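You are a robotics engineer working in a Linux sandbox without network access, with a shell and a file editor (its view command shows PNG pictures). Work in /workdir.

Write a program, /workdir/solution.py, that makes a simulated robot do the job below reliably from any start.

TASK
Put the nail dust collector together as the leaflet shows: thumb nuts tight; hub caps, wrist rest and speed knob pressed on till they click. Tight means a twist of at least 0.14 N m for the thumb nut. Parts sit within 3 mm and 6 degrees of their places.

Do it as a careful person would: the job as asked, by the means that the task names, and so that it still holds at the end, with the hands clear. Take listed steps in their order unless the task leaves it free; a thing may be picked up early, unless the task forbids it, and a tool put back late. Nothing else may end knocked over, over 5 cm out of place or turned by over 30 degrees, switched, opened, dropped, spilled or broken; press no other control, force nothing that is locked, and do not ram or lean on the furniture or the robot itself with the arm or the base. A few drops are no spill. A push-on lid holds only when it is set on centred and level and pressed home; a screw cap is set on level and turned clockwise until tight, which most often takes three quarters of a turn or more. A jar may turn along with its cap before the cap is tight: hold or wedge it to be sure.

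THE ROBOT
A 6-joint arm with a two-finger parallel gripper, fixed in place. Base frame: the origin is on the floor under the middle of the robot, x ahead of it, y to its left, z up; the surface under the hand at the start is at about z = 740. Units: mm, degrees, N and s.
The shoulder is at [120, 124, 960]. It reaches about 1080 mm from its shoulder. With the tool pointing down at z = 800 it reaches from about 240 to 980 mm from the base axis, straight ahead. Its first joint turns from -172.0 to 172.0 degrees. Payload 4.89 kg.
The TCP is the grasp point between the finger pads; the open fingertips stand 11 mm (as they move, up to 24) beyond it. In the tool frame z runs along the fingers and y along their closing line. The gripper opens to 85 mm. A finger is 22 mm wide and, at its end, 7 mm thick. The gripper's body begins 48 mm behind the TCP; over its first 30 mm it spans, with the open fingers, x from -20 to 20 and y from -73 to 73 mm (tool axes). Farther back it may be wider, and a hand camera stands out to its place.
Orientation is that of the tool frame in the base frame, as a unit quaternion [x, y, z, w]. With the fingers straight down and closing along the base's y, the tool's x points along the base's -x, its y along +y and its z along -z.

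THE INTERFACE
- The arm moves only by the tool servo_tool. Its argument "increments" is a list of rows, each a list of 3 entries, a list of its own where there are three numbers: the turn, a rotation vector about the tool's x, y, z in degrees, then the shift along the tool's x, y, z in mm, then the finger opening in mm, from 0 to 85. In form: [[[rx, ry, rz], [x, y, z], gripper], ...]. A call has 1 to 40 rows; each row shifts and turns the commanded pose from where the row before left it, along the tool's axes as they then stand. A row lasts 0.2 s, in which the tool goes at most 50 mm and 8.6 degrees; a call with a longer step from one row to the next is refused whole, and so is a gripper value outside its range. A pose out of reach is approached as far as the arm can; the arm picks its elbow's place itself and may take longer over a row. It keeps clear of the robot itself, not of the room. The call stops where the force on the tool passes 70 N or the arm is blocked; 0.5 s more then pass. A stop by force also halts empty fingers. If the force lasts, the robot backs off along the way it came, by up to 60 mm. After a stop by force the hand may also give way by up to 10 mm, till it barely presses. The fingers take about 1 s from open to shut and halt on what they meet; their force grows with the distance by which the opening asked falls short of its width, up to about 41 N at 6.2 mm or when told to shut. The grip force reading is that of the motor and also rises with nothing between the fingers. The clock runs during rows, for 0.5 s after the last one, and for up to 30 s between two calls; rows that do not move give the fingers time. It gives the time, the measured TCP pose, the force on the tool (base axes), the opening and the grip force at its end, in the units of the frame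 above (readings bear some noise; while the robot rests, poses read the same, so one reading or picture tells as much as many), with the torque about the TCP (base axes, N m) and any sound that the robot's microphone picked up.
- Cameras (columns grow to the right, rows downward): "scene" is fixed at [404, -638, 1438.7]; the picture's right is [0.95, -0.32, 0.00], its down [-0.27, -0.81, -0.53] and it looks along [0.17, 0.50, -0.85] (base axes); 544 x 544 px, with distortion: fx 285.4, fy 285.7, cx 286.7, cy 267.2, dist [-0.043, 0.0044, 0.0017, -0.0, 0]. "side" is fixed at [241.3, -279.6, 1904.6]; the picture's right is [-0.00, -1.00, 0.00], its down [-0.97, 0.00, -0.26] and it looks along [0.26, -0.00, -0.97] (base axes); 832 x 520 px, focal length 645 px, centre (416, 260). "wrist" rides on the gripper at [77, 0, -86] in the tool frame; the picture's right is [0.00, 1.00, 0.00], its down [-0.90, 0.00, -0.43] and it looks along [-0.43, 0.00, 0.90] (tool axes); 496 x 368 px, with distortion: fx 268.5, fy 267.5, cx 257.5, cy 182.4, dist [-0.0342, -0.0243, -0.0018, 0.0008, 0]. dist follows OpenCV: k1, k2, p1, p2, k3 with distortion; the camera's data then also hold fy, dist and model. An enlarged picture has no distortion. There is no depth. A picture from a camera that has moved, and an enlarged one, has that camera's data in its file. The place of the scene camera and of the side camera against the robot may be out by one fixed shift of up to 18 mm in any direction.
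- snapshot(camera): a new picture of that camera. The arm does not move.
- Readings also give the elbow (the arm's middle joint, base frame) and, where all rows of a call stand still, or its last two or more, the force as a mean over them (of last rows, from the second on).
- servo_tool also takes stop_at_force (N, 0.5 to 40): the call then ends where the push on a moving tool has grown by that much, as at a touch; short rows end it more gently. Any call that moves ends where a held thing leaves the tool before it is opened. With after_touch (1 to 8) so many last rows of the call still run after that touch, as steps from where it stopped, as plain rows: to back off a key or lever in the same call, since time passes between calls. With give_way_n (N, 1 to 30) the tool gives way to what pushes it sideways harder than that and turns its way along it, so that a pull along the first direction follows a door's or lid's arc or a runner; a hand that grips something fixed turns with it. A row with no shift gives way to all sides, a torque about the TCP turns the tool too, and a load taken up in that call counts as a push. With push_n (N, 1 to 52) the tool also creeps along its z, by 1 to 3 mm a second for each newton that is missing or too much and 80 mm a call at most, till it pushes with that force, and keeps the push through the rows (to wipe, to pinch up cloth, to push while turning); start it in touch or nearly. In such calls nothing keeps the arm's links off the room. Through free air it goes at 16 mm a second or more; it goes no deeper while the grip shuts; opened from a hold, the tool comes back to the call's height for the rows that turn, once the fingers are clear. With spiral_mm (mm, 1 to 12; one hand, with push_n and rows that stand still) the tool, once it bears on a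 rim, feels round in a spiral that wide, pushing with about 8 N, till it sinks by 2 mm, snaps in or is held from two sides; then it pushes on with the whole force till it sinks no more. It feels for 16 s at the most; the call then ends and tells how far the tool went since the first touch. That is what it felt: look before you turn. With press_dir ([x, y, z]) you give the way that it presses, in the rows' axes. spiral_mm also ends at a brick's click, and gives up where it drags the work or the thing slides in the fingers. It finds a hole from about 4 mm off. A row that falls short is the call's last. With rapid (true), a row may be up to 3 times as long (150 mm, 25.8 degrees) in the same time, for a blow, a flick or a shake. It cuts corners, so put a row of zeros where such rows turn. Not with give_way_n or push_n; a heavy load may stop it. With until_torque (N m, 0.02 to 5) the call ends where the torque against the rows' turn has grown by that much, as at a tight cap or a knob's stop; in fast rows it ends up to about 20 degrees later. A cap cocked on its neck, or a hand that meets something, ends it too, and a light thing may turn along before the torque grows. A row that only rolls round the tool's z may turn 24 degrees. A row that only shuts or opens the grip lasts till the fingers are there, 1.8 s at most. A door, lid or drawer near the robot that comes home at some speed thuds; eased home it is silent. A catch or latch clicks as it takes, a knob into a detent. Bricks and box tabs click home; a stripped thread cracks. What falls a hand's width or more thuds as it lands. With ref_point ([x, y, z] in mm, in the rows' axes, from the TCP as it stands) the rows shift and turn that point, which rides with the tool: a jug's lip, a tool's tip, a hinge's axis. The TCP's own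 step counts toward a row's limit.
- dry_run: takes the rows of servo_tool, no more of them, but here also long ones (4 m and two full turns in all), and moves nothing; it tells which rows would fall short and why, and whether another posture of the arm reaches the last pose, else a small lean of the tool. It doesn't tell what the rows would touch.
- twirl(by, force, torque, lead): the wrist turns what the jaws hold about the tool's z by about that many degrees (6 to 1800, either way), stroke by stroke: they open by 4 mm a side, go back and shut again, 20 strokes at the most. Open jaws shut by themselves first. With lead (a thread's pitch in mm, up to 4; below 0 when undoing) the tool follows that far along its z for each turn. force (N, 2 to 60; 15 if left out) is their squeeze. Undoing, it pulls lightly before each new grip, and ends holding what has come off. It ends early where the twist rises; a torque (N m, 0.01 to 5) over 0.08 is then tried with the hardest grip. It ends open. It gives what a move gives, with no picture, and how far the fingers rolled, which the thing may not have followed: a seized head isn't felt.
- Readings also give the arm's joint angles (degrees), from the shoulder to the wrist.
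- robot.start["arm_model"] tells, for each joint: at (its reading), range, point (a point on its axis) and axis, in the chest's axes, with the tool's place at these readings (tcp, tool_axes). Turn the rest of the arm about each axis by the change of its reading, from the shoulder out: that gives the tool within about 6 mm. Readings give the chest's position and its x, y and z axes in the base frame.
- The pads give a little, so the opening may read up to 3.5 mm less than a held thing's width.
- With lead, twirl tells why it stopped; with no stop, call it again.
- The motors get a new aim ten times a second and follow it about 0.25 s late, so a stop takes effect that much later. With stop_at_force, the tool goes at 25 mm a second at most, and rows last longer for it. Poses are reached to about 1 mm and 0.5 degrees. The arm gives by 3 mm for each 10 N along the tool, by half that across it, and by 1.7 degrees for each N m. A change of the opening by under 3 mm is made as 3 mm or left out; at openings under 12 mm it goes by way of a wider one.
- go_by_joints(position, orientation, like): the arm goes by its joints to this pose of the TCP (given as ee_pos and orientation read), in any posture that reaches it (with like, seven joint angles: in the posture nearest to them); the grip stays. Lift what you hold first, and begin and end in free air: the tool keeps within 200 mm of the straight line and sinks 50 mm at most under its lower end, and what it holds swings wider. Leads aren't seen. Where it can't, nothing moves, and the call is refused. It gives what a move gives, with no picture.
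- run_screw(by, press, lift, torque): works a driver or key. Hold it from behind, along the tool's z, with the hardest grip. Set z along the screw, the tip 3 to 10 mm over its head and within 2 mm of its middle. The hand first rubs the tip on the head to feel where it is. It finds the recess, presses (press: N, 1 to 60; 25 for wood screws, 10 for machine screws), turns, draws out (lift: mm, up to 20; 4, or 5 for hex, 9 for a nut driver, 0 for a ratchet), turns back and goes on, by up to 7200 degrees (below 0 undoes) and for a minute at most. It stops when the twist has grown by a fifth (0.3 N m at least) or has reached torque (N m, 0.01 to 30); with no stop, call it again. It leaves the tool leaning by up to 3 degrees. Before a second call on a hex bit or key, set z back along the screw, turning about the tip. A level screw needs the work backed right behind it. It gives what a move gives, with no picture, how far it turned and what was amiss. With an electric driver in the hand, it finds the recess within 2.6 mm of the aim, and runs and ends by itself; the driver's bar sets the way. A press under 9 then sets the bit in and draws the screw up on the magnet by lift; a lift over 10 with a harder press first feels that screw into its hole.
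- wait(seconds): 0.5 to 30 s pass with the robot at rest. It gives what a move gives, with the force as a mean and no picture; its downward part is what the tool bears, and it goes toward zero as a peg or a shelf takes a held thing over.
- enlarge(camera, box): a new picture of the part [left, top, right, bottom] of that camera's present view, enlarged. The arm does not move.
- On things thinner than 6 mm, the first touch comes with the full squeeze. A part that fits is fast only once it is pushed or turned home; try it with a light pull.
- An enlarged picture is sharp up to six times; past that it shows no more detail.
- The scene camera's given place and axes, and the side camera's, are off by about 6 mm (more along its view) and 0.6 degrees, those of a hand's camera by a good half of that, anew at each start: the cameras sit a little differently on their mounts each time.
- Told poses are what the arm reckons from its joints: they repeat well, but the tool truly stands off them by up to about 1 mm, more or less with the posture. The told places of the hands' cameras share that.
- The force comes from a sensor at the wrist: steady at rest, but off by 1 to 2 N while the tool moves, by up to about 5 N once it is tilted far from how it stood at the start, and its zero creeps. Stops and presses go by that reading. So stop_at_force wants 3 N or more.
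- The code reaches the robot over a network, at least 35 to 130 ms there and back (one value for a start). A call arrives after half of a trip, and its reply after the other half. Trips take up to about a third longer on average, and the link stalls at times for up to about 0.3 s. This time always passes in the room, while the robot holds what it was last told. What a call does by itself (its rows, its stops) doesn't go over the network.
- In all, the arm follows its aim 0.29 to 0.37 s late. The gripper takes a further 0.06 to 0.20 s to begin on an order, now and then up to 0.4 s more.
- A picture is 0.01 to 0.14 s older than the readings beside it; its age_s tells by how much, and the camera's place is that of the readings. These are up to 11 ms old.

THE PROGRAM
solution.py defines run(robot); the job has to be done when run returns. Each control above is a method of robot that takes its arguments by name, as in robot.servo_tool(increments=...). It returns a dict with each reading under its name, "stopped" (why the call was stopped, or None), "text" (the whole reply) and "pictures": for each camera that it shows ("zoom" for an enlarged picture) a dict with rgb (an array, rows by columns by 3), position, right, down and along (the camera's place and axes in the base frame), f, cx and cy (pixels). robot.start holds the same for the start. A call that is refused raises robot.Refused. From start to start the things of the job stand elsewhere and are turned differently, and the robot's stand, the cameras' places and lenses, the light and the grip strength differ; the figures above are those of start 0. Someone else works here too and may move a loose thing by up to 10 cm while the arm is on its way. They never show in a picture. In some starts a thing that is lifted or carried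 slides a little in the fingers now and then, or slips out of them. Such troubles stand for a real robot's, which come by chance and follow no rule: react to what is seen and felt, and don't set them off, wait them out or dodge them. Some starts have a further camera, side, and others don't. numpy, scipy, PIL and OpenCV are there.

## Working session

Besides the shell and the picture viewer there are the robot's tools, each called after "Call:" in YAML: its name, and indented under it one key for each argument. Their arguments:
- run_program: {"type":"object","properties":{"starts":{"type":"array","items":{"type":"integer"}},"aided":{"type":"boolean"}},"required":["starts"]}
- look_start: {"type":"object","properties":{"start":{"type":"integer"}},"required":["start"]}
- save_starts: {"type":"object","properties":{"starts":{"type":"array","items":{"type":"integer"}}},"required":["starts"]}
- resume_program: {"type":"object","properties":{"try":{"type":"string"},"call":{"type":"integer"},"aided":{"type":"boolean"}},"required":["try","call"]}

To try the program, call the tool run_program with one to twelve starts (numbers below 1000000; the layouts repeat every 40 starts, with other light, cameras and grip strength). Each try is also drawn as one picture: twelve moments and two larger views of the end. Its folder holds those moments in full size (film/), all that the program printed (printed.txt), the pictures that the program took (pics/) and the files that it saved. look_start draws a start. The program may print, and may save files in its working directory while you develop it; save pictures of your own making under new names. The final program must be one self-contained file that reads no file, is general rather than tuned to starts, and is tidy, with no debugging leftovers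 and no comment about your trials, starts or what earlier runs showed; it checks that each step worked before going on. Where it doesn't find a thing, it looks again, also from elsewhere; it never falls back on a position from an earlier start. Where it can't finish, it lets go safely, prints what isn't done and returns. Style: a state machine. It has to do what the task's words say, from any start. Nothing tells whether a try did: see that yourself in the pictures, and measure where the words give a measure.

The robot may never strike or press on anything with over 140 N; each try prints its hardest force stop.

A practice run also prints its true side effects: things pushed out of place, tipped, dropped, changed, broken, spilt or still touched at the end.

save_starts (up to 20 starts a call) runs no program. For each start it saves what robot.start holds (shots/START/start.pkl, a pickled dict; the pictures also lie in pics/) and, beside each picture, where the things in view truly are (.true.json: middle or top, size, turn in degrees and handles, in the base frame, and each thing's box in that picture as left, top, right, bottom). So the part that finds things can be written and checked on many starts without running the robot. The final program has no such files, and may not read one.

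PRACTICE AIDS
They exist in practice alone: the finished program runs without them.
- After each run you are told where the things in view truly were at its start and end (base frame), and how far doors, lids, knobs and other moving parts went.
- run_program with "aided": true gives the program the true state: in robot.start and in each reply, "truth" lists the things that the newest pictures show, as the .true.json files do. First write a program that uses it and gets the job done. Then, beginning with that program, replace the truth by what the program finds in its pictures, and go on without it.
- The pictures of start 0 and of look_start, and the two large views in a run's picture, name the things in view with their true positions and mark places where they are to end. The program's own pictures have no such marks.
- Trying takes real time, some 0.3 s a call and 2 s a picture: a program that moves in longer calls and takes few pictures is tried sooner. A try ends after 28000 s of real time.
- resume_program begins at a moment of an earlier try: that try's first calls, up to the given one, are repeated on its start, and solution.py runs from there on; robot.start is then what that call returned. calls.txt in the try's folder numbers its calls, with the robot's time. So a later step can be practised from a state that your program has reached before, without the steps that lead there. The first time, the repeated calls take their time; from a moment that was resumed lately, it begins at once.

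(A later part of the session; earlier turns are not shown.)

View /workdir/runs/039_start116/film.png

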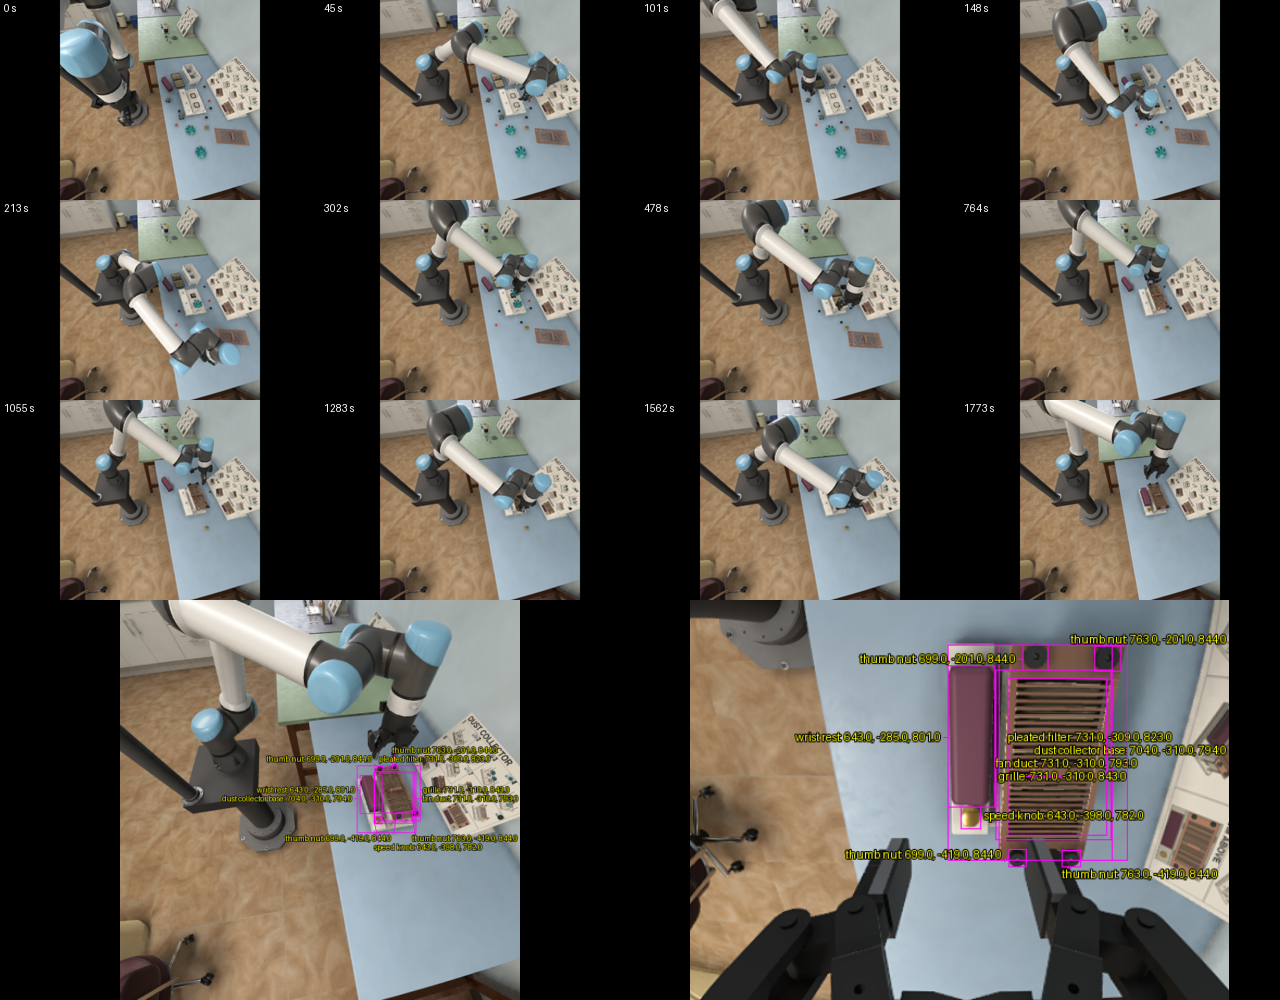

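Call:
run_program:
  starts: [118,119,120,121,122,123,124,125,126,127,128,129]
  aided: false

```text
start 118: the program ran to its end; ended at 1487 s after 442 calls; force stops 0; side effects: none; picture: runs/040_start118/film.png
truly, at the start (base frame, mm): dust collector base middle [605.0, -471.0, 794.0], turned -92.0 degrees; fan motor middle [736.0, -447.0, 766.0], turned -27.0 degrees; fan rotor middle [451.0, -545.0, 749.0], turned 165.0 degrees; fan motor middle [398.0, -434.0, 766.0], turned 98.0 degrees; fan rotor middle [517.0, -766.0, 749.0], turned 154.0 degrees; fan duct middle [723.0, -209.0, 781.0], turned 76.0 degrees; pleated filter middle [551.0, -158.0, 751.0], turned -92.0 degrees; grille middle [680.0, -816.0, 748.0], turned 110.0 degrees; hub cap middle [472.0, -465.0, 746.0], turned 125.0 degrees; hub cap middle [408.0, -664.0, 746.0], turned 100.0 degrees; thumb nut middle [794.0, -617.0, 746.0], turned 81.0 degrees; thumb nut middle [824.0, -723.0, 746.0], turned 149.0 degrees; thumb nut middle [789.0, -367.0, 746.0], turned 2.0 degrees; thumb nut middle [729.0, -508.0, 746.0], turned -69.0 degrees; wrist rest middle [430.0, -184.0, 767.0], turned -112.0 degrees; speed knob middle [464.0, -302.0, 748.0], turned -122.0 degrees
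truly, at the end (base frame, mm): dust collector base middle [606.0, -470.0, 794.0], turned -92.0 degrees; fan motor middle [634.0, -425.0, 778.0], turned -2.0 degrees; fan rotor middle [631.0, -516.0, 787.0], turned -177.0 degrees; fan motor middle [631.0, -516.0, 778.0], turned 178.0 degrees; fan rotor middle [634.0, -425.0, 787.0], turned 167.0 degrees; fan duct middle [633.0, -471.0, 793.0], turned 88.0 degrees; pleated filter middle [634.0, -471.0, 823.0], turned -92.0 degrees; grille middle [633.0, -471.0, 843.0], turned 88.0 degrees; hub cap middle [631.0, -516.0, 803.0], turned 140.0 degrees; hub cap middle [634.0, -425.0, 803.0], turned 127.0 degrees; thumb nut middle [669.0, -363.0, 844.0], turned 146.0 degrees; thumb nut middle [597.0, -578.0, 844.0], turned 116.0 degrees; thumb nut middle [661.0, -581.0, 844.0], turned -74.0 degrees; thumb nut middle [605.0, -360.0, 844.0], turned -98.0 degrees; wrist rest middle [545.0, -443.0, 801.0], turned -92.0 degrees; speed knob middle [542.0, -555.0, 782.0], turned 168.0 degrees
lift: the fan motor slipped out of the fingers
The dust collector is put together.

start 119: the program ran to its end; ended at 1405 s after 390 calls; force stops 0; side effects: none; picture: runs/040_start119/film.png
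truly, at the start (base frame, mm): dust collector base middle [620.0, -337.0, 794.0], turned -89.0 degrees; fan motor middle [491.0, -407.0, 766.0], turned -70.0 degrees; fan rotor middle [513.0, -604.0, 749.0], turned 176.0 degrees; fan motor middle [428.0, -283.0, 766.0], turned -108.0 degrees; fan rotor middle [458.0, -737.0, 749.0], turned -119.0 degrees; fan duct middle [683.0, -50.0, 781.0], turned 87.0 degrees; pleated filter middle [522.0, -101.0, 751.0], turned 96.0 degrees; grille middle [749.0, -668.0, 748.0], turned -5.0 degrees; hub cap middle [798.0, -424.0, 746.0], turned -29.0 degrees; hub cap middle [506.0, -527.0, 746.0], turned -27.0 degrees; thumb nut middle [802.0, -288.0, 746.0], turned 176.0 degrees; thumb nut middle [420.0, -346.0, 746.0], turned 26.0 degrees; thumb nut middle [787.0, -339.0, 746.0], turned 168.0 degrees; thumb nut middle [594.0, -565.0, 746.0], turned 38.0 degrees; wrist rest middle [393.0, -125.0, 767.0], turned 108.0 degrees; speed knob middle [663.0, -514.0, 748.0], turned 71.0 degrees
truly, at the end (base frame, mm): dust collector base middle [620.0, -337.0, 794.0], turned -89.0 degrees; fan motor middle [646.0, -291.0, 778.0], turned 1.0 degrees; fan rotor middle [648.0, -383.0, 787.0], turned -159.0 degrees; fan rotor middle [646.0, -291.0, 787.0], turned -84.0 degrees; fan duct middle [646.0, -336.0, 793.0], turned 91.0 degrees; pleated filter middle [647.0, -336.0, 823.0], turned 92.0 degrees; grille middle [647.0, -336.0, 843.0], turned 92.0 degrees; hub cap middle [646.0, -291.0, 803.0], turned -26.0 degrees; hub cap middle [648.0, -383.0, 803.0], turned -14.0 degrees; thumb nut middle [676.0, -226.0, 844.0], turned 135.0 degrees; thumb nut middle [681.0, -444.0, 844.0], turned -20.0 degrees; thumb nut middle [617.0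, -446.0, 844.0], turned 119.0 degrees; thumb nut middle [612.0, -228.0, 844.0], turned 27.0 degrees; wrist rest middle [558.0, -313.0, 801.0], turned 92.0 degrees; speed knob middle [561.0, -426.0, 782.0], turned -10.0 degrees; leaflet middle [931.0, -360.0, 873.0], turned -90.0 degrees
The dust collector is put together.

start 120: the program ran to its end; ended at 1534 s after 440 calls; force stops 0; side effects: none; picture: runs/040_start120/film.png
truly, at the start (base frame, mm): dust collector base middle [654.0, -260.0, 794.0], turned -90.0 degrees; fan motor middle [598.0, -469.0, 766.0], turned -139.0 degrees; fan rotor middle [754.0, -467.0, 749.0], turned -81.0 degrees; fan motor middle [440.0, -167.0, 766.0], turned -150.0 degrees; fan rotor middle [496.0, -560.0, 749.0], turned -51.0 degrees; fan duct middle [790.0, 94.0, 781.0], turned -120.0 degrees; pleated filter middle [607.0, -25.0, 751.0], turned -94.0 degrees; grille middle [784.0, -652.0, 748.0], turned -45.0 degrees; hub cap middle [736.0, -53.0, 746.0], turned 155.0 degrees; hub cap middle [507.0, -143.0, 746.0], turned -61.0 degrees; thumb nut middle [805.0, -332.0, 746.0], turned 128.0 degrees; thumb nut middle [827.0, -499.0, 746.0], turned -60.0 degrees; thumb nut middle [790.0, -284.0, 746.0], turned 4.0 degrees; thumb nut middle [774.0, -210.0, 746.0], turned 175.0 degrees; wrist rest middle [478.0, -11.0, 767.0], turned 66.0 degrees; speed knob middle [517.0, -338.0, 748.0], turned -137.0 degrees
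truly, at the end (base frame, mm): dust collector base middle [647.0, -257.0, 794.0], turned -89.0 degrees; fan motor middle [673.0, -210.0, 778.0], turned -89.0 degrees; fan rotor middle [673.0, -210.0, 787.0], turned -70.0 degrees; fan motor middle [675.0, -303.0, 778.0], turned -89.0 degrees; fan rotor middle [675.0, -303.0, 787.0], turned -38.0 degrees; fan duct middle [674.0, -257.0, 793.0], turned -89.0 degrees; pleated filter middle [674.0, -257.0, 823.0], turned -89.0 degrees; grille middle [673.0, -256.0, 843.0], turned -89.0 degrees; hub cap middle [673.0, -210.0, 803.0], turned 144.0 degrees; hub cap middle [675.0, -303.0, 803.0], turned -59.0 degrees; thumb nut middle [704.0, -147.0, 844.0], turned 113.0 degrees; thumb nut middle [645.0, -366.0, 844.0], turned -90.0 degrees; thumb nut middle [640.0, -148.0, 844.0], turned -35.0 degrees; thumb nut middle [708.0, -365.0, 844.0], turned 108.0 degrees; wrist rest middle [585.0, -234.0, 801.0], turned 91.0 degrees; speed knob middle [588.0, -346.0, 782.0], turned -141.0 degrees
pick: the fingers didn't close on the fan rotor
check: the wrist rest doesn't sit in its place
The dust collector is put together.

start 121: the program ran to its end; ended at 1391 s after 382 calls; force stops 0; side effects: none; picture: runs/040_start121/film.png
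truly, at the start (base frame, mm): dust collector base middle [647.0, -305.0, 794.0], turned -75.0 degrees; fan motor middle [402.0, -445.0, 766.0], turned -75.0 degrees; fan rotor middle [443.0, -575.0, 749.0], turned -55.0 degrees; fan motor middle [553.0, -505.0, 766.0], turned -36.0 degrees; fan rotor middle [504.0, -733.0, 749.0], turned -148.0 degrees; fan duct middle [701.0, -50.0, 781.0], turned 91.0 degrees; pleated filter middle [554.0, -5.0, 751.0], turned -85.0 degrees; grille middle [685.0, -619.0, 748.0], turned -87.0 degrees; hub cap middle [443.0, -238.0, 746.0], turned 103.0 degrees; hub cap middle [502.0, -360.0, 746.0], turned -63.0 degrees; thumb nut middle [785.0, -132.0, 746.0], turned -150.0 degrees; thumb nut middle [502.0, -310.0, 746.0], turned -25.0 degrees; thumb nut middle [595.0, -585.0, 746.0], turned -23.0 degrees; thumb nut middle [797.0, -568.0, 746.0], turned -101.0 degrees; wrist rest middle [415.0, -111.0, 767.0], turned 52.0 degrees; speed knob middle [434.0, -294.0, 748.0], turned 138.0 degrees
truly, at the end (base frame, mm): dust collector base middle [647.0, -305.0, 794.0], turned -75.0 degrees; fan motor middle [684.0, -342.0, 778.0], turned -75.0 degrees; fan rotor middle [684.0, -342.0, 787.0], turned -20.0 degrees; fan motor middle [661.0, -253.0, 778.0], turned 15.0 degrees; fan rotor middle [662.0, -253.0, 787.0], turned -108.0 degrees; fan duct middle [673.0, -298.0, 793.0], turned 105.0 degrees; pleated filter middle [674.0, -297.0, 823.0], turned -75.0 degrees; grille middle [674.0, -298.0, 843.0], turned -75.0 degrees; hub cap middle [684.0, -342.0, 803.0], turned 121.0 degrees; hub cap middle [661.0, -253.0, 803.0], turned -50.0 degrees; thumb nut middle [614.0, -201.0, 844.0], turned 157.0 degrees; thumb nut middle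 [732.0, -395.0, 844.0], turned -63.0 degrees; thumb nut middle [676.0, -184.0, 844.0], turned -21.0 degrees; thumb nut middle [670.0, -411.0, 844.0], turned 172.0 degrees; wrist rest middle [581.0, -296.0, 801.0], turned 105.0 degrees; speed knob middle [610.0, -405.0, 782.0], turned 142.0 degrees
The dust collector is put together.

start 122: the program ran to its end; ended at 1485 s after 428 calls; force stops 0; side effects: none; picture: runs/040_start122/film.png
truly, at the start (base frame, mm): dust collector base middle [655.0, -314.0, 794.0], turned -104.0 degrees; fan motor middle [441.0, -121.0, 766.0], turned -180.0 degrees; fan rotor middle [631.0, -554.0, 749.0], turned -18.0 degrees; fan motor middle [490.0, -332.0, 766.0], turned 111.0 degrees; fan rotor middle [495.0, -661.0, 749.0], turned -141.0 degrees; fan duct middle [727.0, -18.0, 781.0], turned -86.0 degrees; pleated filter middle [602.0, -45.0, 751.0], turned -90.0 degrees; grille middle [812.0, -607.0, 748.0], turned -104.0 degrees; hub cap middle [816.0, -368.0, 746.0], turned -56.0 degrees; hub cap middle [822.0, -326.0, 746.0], turned 149.0 degrees; thumb nut middle [817.0, -202.0, 746.0], turned -66.0 degrees; thumb nut middle [505.0, -189.0, 746.0], turned 0.0 degrees; thumb nut middle [819.0, -15.0, 746.0], turned -143.0 degrees; thumb nut middle [819.0, -445.0, 746.0], turned -24.0 degrees; wrist rest middle [507.0, -77.0, 767.0], turned -95.0 degrees; speed knob middle [454.0, -391.0, 748.0], turned 177.0 degrees
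truly, at the end (base frame, mm): dust collector base middle [652.0, -315.0, 794.0], turned -106.0 degrees; fan rotor middle [691.0, -279.0, 787.0], turned 0.0 degrees; fan motor middle [691.0, -279.0, 778.0], turned 164.0 degrees; fan rotor middle [666.0, -367.0, 787.0], turned -123.0 degrees; fan duct middle [679.0, -322.0, 793.0], turned -106.0 degrees; pleated filter middle [678.0, -322.0, 823.0], turned -106.0 degrees; grille middle [679.0, -323.0, 843.0], turned 74.0 degrees; hub cap middle [691.0, -279.0, 803.0], turned -59.0 degrees; hub cap middle [666.0, -367.0, 803.0], turned 134.0 degrees; thumb nut middle [739.0, -227.0, 844.0], turned -114.0 degrees; thumb nut middle [679.0, -436.0, 844.0], turned -58.0 degrees; thumb nut middle [677.0, -209.0, 844.0], turned 173.0 degrees; thumb nut middle [617.0, -419.0, 844.0], turned -76.0 degrees; wrist rest middle [600.0, -274.0, 801.0], turned -106.0 degrees; speed knob middle [569.0, -383.0, 782.0], turned -142.0 degrees; leaflet middle [955.0, -230.0, 873.0], turned -90.0 degrees
pick: the fingers met something on their way to the fan motor
check: the thumb nut doesn't sit in its place
The dust collector is put together.

start 123: the program ran to its end; ended at 1360 s after 378 calls; force stops 0; side effects: none; picture: runs/040_start123/film.png
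truly, at the start (base frame, mm): dust collector base middle [588.0, -386.0, 794.0], turned -94.0 degrees; fan motor middle [444.0, -298.0, 766.0], turned -143.0 degrees; fan rotor middle [537.0, -610.0, 749.0], turned -87.0 degrees; fan motor middle [447.0, -611.0, 766.0], turned 112.0 degrees; fan rotor middle [463.0, -750.0, 749.0], turned 56.0 degrees; fan duct middle [680.0, -111.0, 781.0], turned -91.0 degrees; pleated filter middle [544.0, -138.0, 751.0], turned -89.0 degrees; grille middle [679.0, -795.0, 748.0], turned -147.0 degrees; hub cap middle [456.0, -413.0, 746.0], turned 88.0 degrees; hub cap middle [737.0, -467.0, 746.0], turned -44.0 degrees; thumb nut middle [674.0, -561.0, 746.0], turned -28.0 degrees; thumb nut middle [786.0, -282.0, 746.0], turned 165.0 degrees; thumb nut middle [735.0, -359.0, 746.0], turned -50.0 degrees; thumb nut middle [731.0, -510.0, 746.0], turned -80.0 degrees; wrist rest middle [431.0, -89.0, 767.0], turned -68.0 degrees; speed knob middle [394.0, -399.0, 748.0], turned -10.0 degrees
truly, at the end (base frame, mm): dust collector base middle [588.0, -386.0, 794.0], turned -94.0 degrees; fan motor middle [611.0, -434.0, 778.0], turned -94.0 degrees; fan rotor middle [611.0, -434.0, 787.0], turned -76.0 degrees; fan motor middle [619.0, -342.0, 778.0], turned 176.0 degrees; fan rotor middle [619.0, -343.0, 787.0], turned 93.0 degrees; fan duct middle [615.0, -388.0, 793.0], turned -94.0 degrees; pleated filter middle [615.0, -388.0, 823.0], turned -94.0 degrees; grille middle [616.0, -389.0, 843.0], turned -94.0 degrees; hub cap middle [611.0, -434.0, 803.0], turned 99.0 degrees; hub cap middle [619.0, -342.0, 803.0], turned -48.0 degrees; thumb nut middle [655.0, -282.0, 844.0], turned -160.0 degrees; thumb nut middle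 [591.0, -277.0, 844.0], turned 19.0 degrees; thumb nut middle [638.0, -499.0, 844.0], turned 6.0 degrees; thumb nut middle [575.0, -494.0, 844.0], turned -17.0 degrees; wrist rest middle [529.0, -356.0, 801.0], turned -94.0 degrees; speed knob middle [520.0, -469.0, 782.0], turned 48.0 degrees
The dust collector is put together.

start 124: the program ran to its end; ended at 1524 s after 435 calls; force stops 0; side effects: none; picture: runs/040_start124/film.png
truly, at the start (base frame, mm): dust collector base middle [604.0, -260.0, 794.0], turned -90.0 degrees; fan motor middle [377.0, -363.0, 766.0], turned 169.0 degrees; fan rotor middle [611.0, -499.0, 749.0], turned -59.0 degrees; fan motor middle [443.0, -324.0, 766.0], turned 17.0 degrees; fan rotor middle [504.0, -620.0, 749.0], turned -89.0 degrees; fan duct middle [736.0, 54.0, 781.0], turned 94.0 degrees; pleated filter middle [581.0, 49.0, 751.0], turned -64.0 degrees; grille middle [792.0, -627.0, 748.0], turned 83.0 degrees; hub cap middle [789.0, -400.0, 746.0], turned 117.0 degrees; hub cap middle [517.0, -464.0, 746.0], turned 4.0 degrees; thumb nut middle [746.0, -262.0, 746.0], turned -64.0 degrees; thumb nut middle [639.0, -87.0, 746.0], turned 71.0 degrees; thumb nut middle [767.0, -445.0, 746.0], turned 59.0 degrees; thumb nut middle [758.0, -350.0, 746.0], turned -13.0 degrees; wrist rest middle [402.0, -42.0, 767.0], turned -77.0 degrees; speed knob middle [452.0, -266.0, 748.0], turned 165.0 degrees
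truly, at the end (base frame, mm): dust collector base middle [603.0, -259.0, 794.0], turned -90.0 degrees; fan motor middle [630.0, -305.0, 778.0], turned 180.0 degrees; fan rotor middle [630.0, -305.0, 787.0], turned -51.0 degrees; fan motor middle [630.0, -213.0, 778.0], turned 90.0 degrees; fan rotor middle [630.0, -213.0, 787.0], turned -46.0 degrees; fan duct middle [630.0, -259.0, 793.0], turned 90.0 degrees; pleated filter middle [631.0, -259.0, 823.0], turned -90.0 degrees; grille middle [630.0, -259.0, 843.0], turned 90.0 degrees; hub cap middle [630.0, -213.0, 803.0], turned 114.0 degrees; hub cap middle [630.0, -305.0, 803.0], turned 20.0 degrees; thumb nut middle [598.0, -150.0, 844.0], turned -97.0 degrees; thumb nut middle [662.0, -368.0, 844.0], turned -6.0 degrees; thumb nut middle [598.0, -368.0, 844.0], turned 25.0 degrees; thumb nut middle [662.0, -150.0, 844.0], turned -36.0 degrees; wrist rest middle [542.0, -234.0, 801.0], turned -90.0 degrees; speed knob middle [542.0, -347.0, 782.0], turned 158.0 degrees
pick: the fingers didn't close on the fan motor
The dust collector is put together.

start 125: the program ran to its end; ended at 1392 s after 384 calls; force stops 0; side effects: none; picture: runs/040_start125/film.png
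truly, at the start (base frame, mm): dust collector base middle [663.0, -378.0, 794.0], turned -83.0 degrees; fan motor middle [519.0, -276.0, 766.0], turned 163.0 degrees; fan rotor middle [598.0, -650.0, 749.0], turned 179.0 degrees; fan motor middle [489.0, -481.0, 766.0], turned -91.0 degrees; fan rotor middle [486.0, -618.0, 749.0], turned -170.0 degrees; fan duct middle [732.0, -72.0, 781.0], turned -95.0 degrees; pleated filter middle [595.0, -117.0, 751.0], turned -80.0 degrees; grille middle [744.0, -688.0, 748.0], turned 95.0 degrees; hub cap middle [448.0, -535.0, 746.0], turned -150.0 degrees; hub cap middle [446.0, -369.0, 746.0], turned -15.0 degrees; thumb nut middle [499.0, -344.0, 746.0], turned 176.0 degrees; thumb nut middle [855.0, -244.0, 746.0], turned 167.0 degrees; thumb nut middle [560.0, -579.0, 746.0], turned -57.0 degrees; thumb nut middle [816.0, -446.0, 746.0], turned -173.0 degrees; wrist rest middle [480.0, -109.0, 767.0], turned -98.0 degrees; speed knob middle [499.0, -775.0, 748.0], turned 68.0 degrees
truly, at the end (base frame, mm): dust collector base middle [663.0, -378.0, 794.0], turned -83.0 degrees; fan motor middle [695.0, -421.0, 778.0], turned -173.0 degrees; fan rotor middle [685.0, -329.0, 787.0], turned -152.0 degrees; fan motor middle [685.0, -330.0, 778.0], turned -83.0 degrees; fan rotor middle [695.0, -421.0, 787.0], turned -148.0 degrees; fan duct middle [690.0, -375.0, 793.0], turned -83.0 degrees; pleated filter middle [690.0, -375.0, 823.0], turned -84.0 degrees; grille middle [691.0, -376.0, 843.0], turned -83.0 degrees; hub cap middle [685.0, -330.0, 803.0], turned -129.0 degrees; hub cap middle [695.0, -421.0, 803.0], turned 7.0 degrees; thumb nut middle [735.0, -480.0, 844.0], turned 95.0 degrees; thumb nut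 middle [709.0, -263.0, 844.0], turned 123.0 degrees; thumb nut middle [646.0, -271.0, 844.0], turned -62.0 degrees; thumb nut middle [671.0, -487.0, 844.0], turned 136.0 degrees; wrist rest middle [600.0, -361.0, 801.0], turned -83.0 degrees; speed knob middle [613.0, -473.0, 782.0], turned 5.0 degrees
The dust collector is put together.

start 126: the program ran to its end; ended at 1403 s after 428 calls; force stops 0; side effects: none; picture: runs/040_start126/film.png
truly, at the start (base frame, mm): dust collector base middle [696.0, -386.0, 794.0], turned -93.0 degrees; fan motor middle [498.0, -495.0, 766.0], turned 138.0 degrees; fan rotor middle [662.0, -565.0, 749.0], turned -90.0 degrees; fan motor middle [557.0, -350.0, 766.0], turned -60.0 degrees; fan rotor middle [593.0, -750.0, 749.0], turned 139.0 degrees; fan duct middle [833.0, -40.0, 781.0], turned -107.0 degrees; pleated filter middle [673.0, -95.0, 751.0], turned 75.0 degrees; grille middle [791.0, -698.0, 748.0], turned -92.0 degrees; hub cap middle [539.0, -261.0, 746.0], turned -94.0 degrees; hub cap middle [836.0, -454.0, 746.0], turned 129.0 degrees; thumb nut middle [828.0, -358.0, 746.0], turned -42.0 degrees; thumb nut middle [501.0, -386.0, 746.0], turned 114.0 degrees; thumb nut middle [840.0, -181.0, 746.0], turned 140.0 degrees; thumb nut middle [524.0, -590.0, 746.0], turned -112.0 degrees; wrist rest middle [536.0, -75.0, 767.0], turned 94.0 degrees; speed knob middle [579.0, -579.0, 748.0], turned 70.0 degrees
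truly, at the end (base frame, mm): dust collector base middle [696.0, -386.0, 794.0], turned -93.0 degrees; fan motor middle [725.0, -341.0, 778.0], turned 177.0 degrees; fan rotor middle [720.0, -433.0, 787.0], turned -73.0 degrees; fan motor middle [721.0, -433.0, 778.0], turned -3.0 degrees; fan rotor middle [725.0, -342.0, 787.0], turned 167.0 degrees; fan duct middle [723.0, -387.0, 793.0], turned -93.0 degrees; pleated filter middle [723.0, -387.0, 823.0], turned 87.0 degrees; grille middle [723.0, -387.0, 843.0], turned -93.0 degrees; hub cap middle [721.0, -433.0, 803.0], turned -97.0 degrees; hub cap middle [725.0, -341.0, 803.0], turned 123.0 degrees; thumb nut middle [685.0, -494.0, 844.0], turned -156.0 degrees; thumb nut middle [749.0, -497.0, 844.0], turned 60.0 degrees; thumb nut middle [760.0, -280.0, 844.0], turned 98.0 degrees; thumb nut middle [696.0, -276.0, 844.0], turned -112.0 degrees; wrist rest middle [636.0, -357.0, 801.0], turned 87.0 degrees; speed knob middle [630.0, -470.0, 782.0], turned 140.0 degrees
pick: the fingers didn't close on the thumb nut
The dust collector is put together.

start 127: the program ran to its end; ended at 1356 s after 373 calls; force stops 0; side effects: none; picture: runs/040_start127/film.png
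truly, at the start (base frame, mm): dust collector base middle [598.0, -243.0, 794.0], turned -90.0 degrees; fan motor middle [687.0, -44.0, 766.0], turned -45.0 degrees; fan rotor middle [578.0, -464.0, 749.0], turned -87.0 degrees; fan motor middle [435.0, -242.0, 766.0], turned 123.0 degrees; fan rotor middle [438.0, -593.0, 749.0], turned 7.0 degrees; fan duct middle [814.0, 102.0, 781.0], turned -111.0 degrees; pleated filter middle [558.0, 14.0, 751.0], turned -73.0 degrees; grille middle [698.0, -579.0, 748.0], turned -87.0 degrees; hub cap middle [437.0, -450.0, 746.0], turned 134.0 degrees; hub cap middle [786.0, -476.0, 746.0], turned -47.0 degrees; thumb nut middle [803.0, -57.0, 746.0], turned 31.0 degrees; thumb nut middle [784.0, -259.0, 746.0], turned -50.0 degrees; thumb nut middle [775.0, -379.0, 746.0], turned -5.0 degrees; thumb nut middle [462.0, -311.0, 746.0], turned -94.0 degrees; wrist rest middle [419.0, -80.0, 767.0], turned 106.0 degrees; speed knob middle [543.0, -547.0, 748.0], turned -11.0 degrees
truly, at the end (base frame, mm): dust collector base middle [598.0, -243.0, 794.0], turned -90.0 degrees; fan motor middle [625.0, -196.0, 778.0], turned -90.0 degrees; fan rotor middle [624.0, -289.0, 787.0], turned -71.0 degrees; fan motor middle [624.0, -289.0, 778.0], turned 180.0 degrees; fan rotor middle [625.0, -196.0, 787.0], turned 46.0 degrees; fan duct middle [625.0, -242.0, 793.0], turned -90.0 degrees; pleated filter middle [625.0, -243.0, 823.0], turned -90.0 degrees; grille middle [626.0, -244.0, 843.0], turned -90.0 degrees; hub cap middle [624.0, -289.0, 803.0], turned 162.0 degrees; hub cap middle [625.0, -196.0, 803.0], turned -35.0 degrees; thumb nut middle [593.0, -134.0, 844.0], turned 87.0 degrees; thumb nut middle [657.0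, -134.0, 844.0], turned 16.0 degrees; thumb nut middle [592.0, -352.0, 844.0], turned -40.0 degrees; thumb nut middle [656.0, -352.0, 844.0], turned -140.0 degrees; wrist rest middle [537.0, -218.0, 801.0], turned 90.0 degrees; speed knob middle [536.0, -331.0, 782.0], turned 7.0 degrees
The dust collector is put together.

start 128: the program ran to its end; ended at 1580 s after 476 calls; force stops 0; side effects: none; picture: runs/040_start128/film.png
truly, at the start (base frame, mm): dust collector base middle [604.0, -410.0, 794.0], turned -90.0 degrees; fan motor middle [409.0, -218.0, 766.0], turned -39.0 degrees; fan rotor middle [545.0, -622.0, 749.0], turned 38.0 degrees; fan motor middle [409.0, -492.0, 766.0], turned 21.0 degrees; fan rotor middle [433.0, -770.0, 749.0], turned 99.0 degrees; fan duct middle [693.0, -145.0, 781.0], turned -88.0 degrees; pleated filter middle [562.0, -169.0, 751.0], turned -85.0 degrees; grille middle [696.0, -801.0, 748.0], turned 80.0 degrees; hub cap middle [442.0, -650.0, 746.0], turned -91.0 degrees; hub cap middle [451.0, -592.0, 746.0], turned 70.0 degrees; thumb nut middle [731.0, -345.0, 746.0], turned 159.0 degrees; thumb nut middle [780.0, -187.0, 746.0], turned 111.0 degrees; thumb nut middle [764.0, -412.0, 746.0], turned 52.0 degrees; thumb nut middle [652.0, -575.0, 746.0], turned 158.0 degrees; wrist rest middle [418.0, -52.0, 767.0], turned 72.0 degrees; speed knob middle [579.0, -841.0, 748.0], turned 170.0 degrees
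truly, at the end (base frame, mm): dust collector base middle [604.0, -410.0, 794.0], turned -90.0 degrees; fan motor middle [631.0, -456.0, 778.0], turned 0.0 degrees; fan rotor middle [630.0, -456.0, 787.0], turned 48.0 degrees; fan motor middle [631.0, -364.0, 778.0], turned 0.0 degrees; fan rotor middle [631.0, -365.0, 787.0], turned 134.0 degrees; fan duct middle [631.0, -409.0, 793.0], turned -90.0 degrees; pleated filter middle [632.0, -410.0, 823.0], turned -90.0 degrees; grille middle [632.0, -410.0, 843.0], turned -90.0 degrees; hub cap middle [631.0, -364.0, 803.0], turned -61.0 degrees; hub cap middle [631.0, -456.0, 803.0], turned 84.0 degrees; thumb nut middle [599.0, -301.0, 844.0], turned 125.0 degrees; thumb nut middle [663.0, -519.0, 844.0], turned 43.0 degrees; thumb nut middle [663.0, -301.0, 844.0], turned 11.0 degrees; thumb nut middle [599.0, -519.0, 844.0], turned 53.0 degrees; wrist rest middle [543.0, -385.0, 801.0], turned 90.0 degrees; speed knob middle [543.0, -498.0, 782.0], turned -143.0 degrees
locate: the grille isn't where it was seen
The dust collector is put together.

start 129: the program ran to its end; ended at 1396 s after 384 calls; force stops 0; side effects: none; picture: runs/040_start129/film.png
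truly, at the start (base frame, mm): dust collector base middle [682.0, -284.0, 794.0], turned -88.0 degrees; fan motor middle [562.0, -9.0, 766.0], turned 164.0 degrees; fan rotor middle [659.0, -506.0, 749.0], turned -62.0 degrees; fan motor middle [871.0, -301.0, 766.0], turned 14.0 degrees; fan rotor middle [654.0, -682.0, 749.0], turned -26.0 degrees; fan duct middle [851.0, 65.0, 781.0], turned 160.0 degrees; pleated filter middle [664.0, 22.0, 751.0], turned -90.0 degrees; grille middle [872.0, -633.0, 748.0], turned 55.0 degrees; hub cap middle [556.0, -122.0, 746.0], turned 43.0 degrees; hub cap middle [483.0, -290.0, 746.0], turned -155.0 degrees; thumb nut middle [863.0, -437.0, 746.0], turned -151.0 degrees; thumb nut middle [756.0, -111.0, 746.0], turned 81.0 degrees; thumb nut middle [813.0, -115.0, 746.0], turned 82.0 degrees; thumb nut middle [871.0, -236.0, 746.0], turned -143.0 degrees; wrist rest middle [492.0, -91.0, 767.0], turned -88.0 degrees; speed knob middle [526.0, -295.0, 748.0], turned -95.0 degrees
truly, at the end (base frame, mm): dust collector base middle [681.0, -284.0, 794.0], turned -88.0 degrees; fan motor middle [710.0, -328.0, 778.0], turned -178.0 degrees; fan rotor middle [709.0, -328.0, 787.0], turned -49.0 degrees; fan motor middle [707.0, -237.0, 778.0], turned 2.0 degrees; fan rotor middle [707.0, -237.0, 787.0], turned -4.0 degrees; fan duct middle [708.0, -283.0, 793.0], turned 92.0 degrees; pleated filter middle [708.0, -283.0, 823.0], turned -88.0 degrees; grille middle [709.0, -283.0, 843.0], turned -88.0 degrees; hub cap middle [710.0, -328.0, 803.0], turned 27.0 degrees; hub cap middle [707.0, -237.0, 803.0], turned -142.0 degrees; thumb nut middle [680.0, -393.0, 844.0], turned 164.0 degrees; thumb nut middle [744.0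, -390.0, 844.0], turned 8.0 degrees; thumb nut middle [673.0, -175.0, 844.0], turned 42.0 degrees; thumb nut middle [736.0, -173.0, 844.0], turned -170.0 degrees; wrist rest middle [619.0, -261.0, 801.0], turned -88.0 degrees; speed knob middle [623.0, -374.0, 782.0], turned -95.0 degrees
The dust collector is put together.
```

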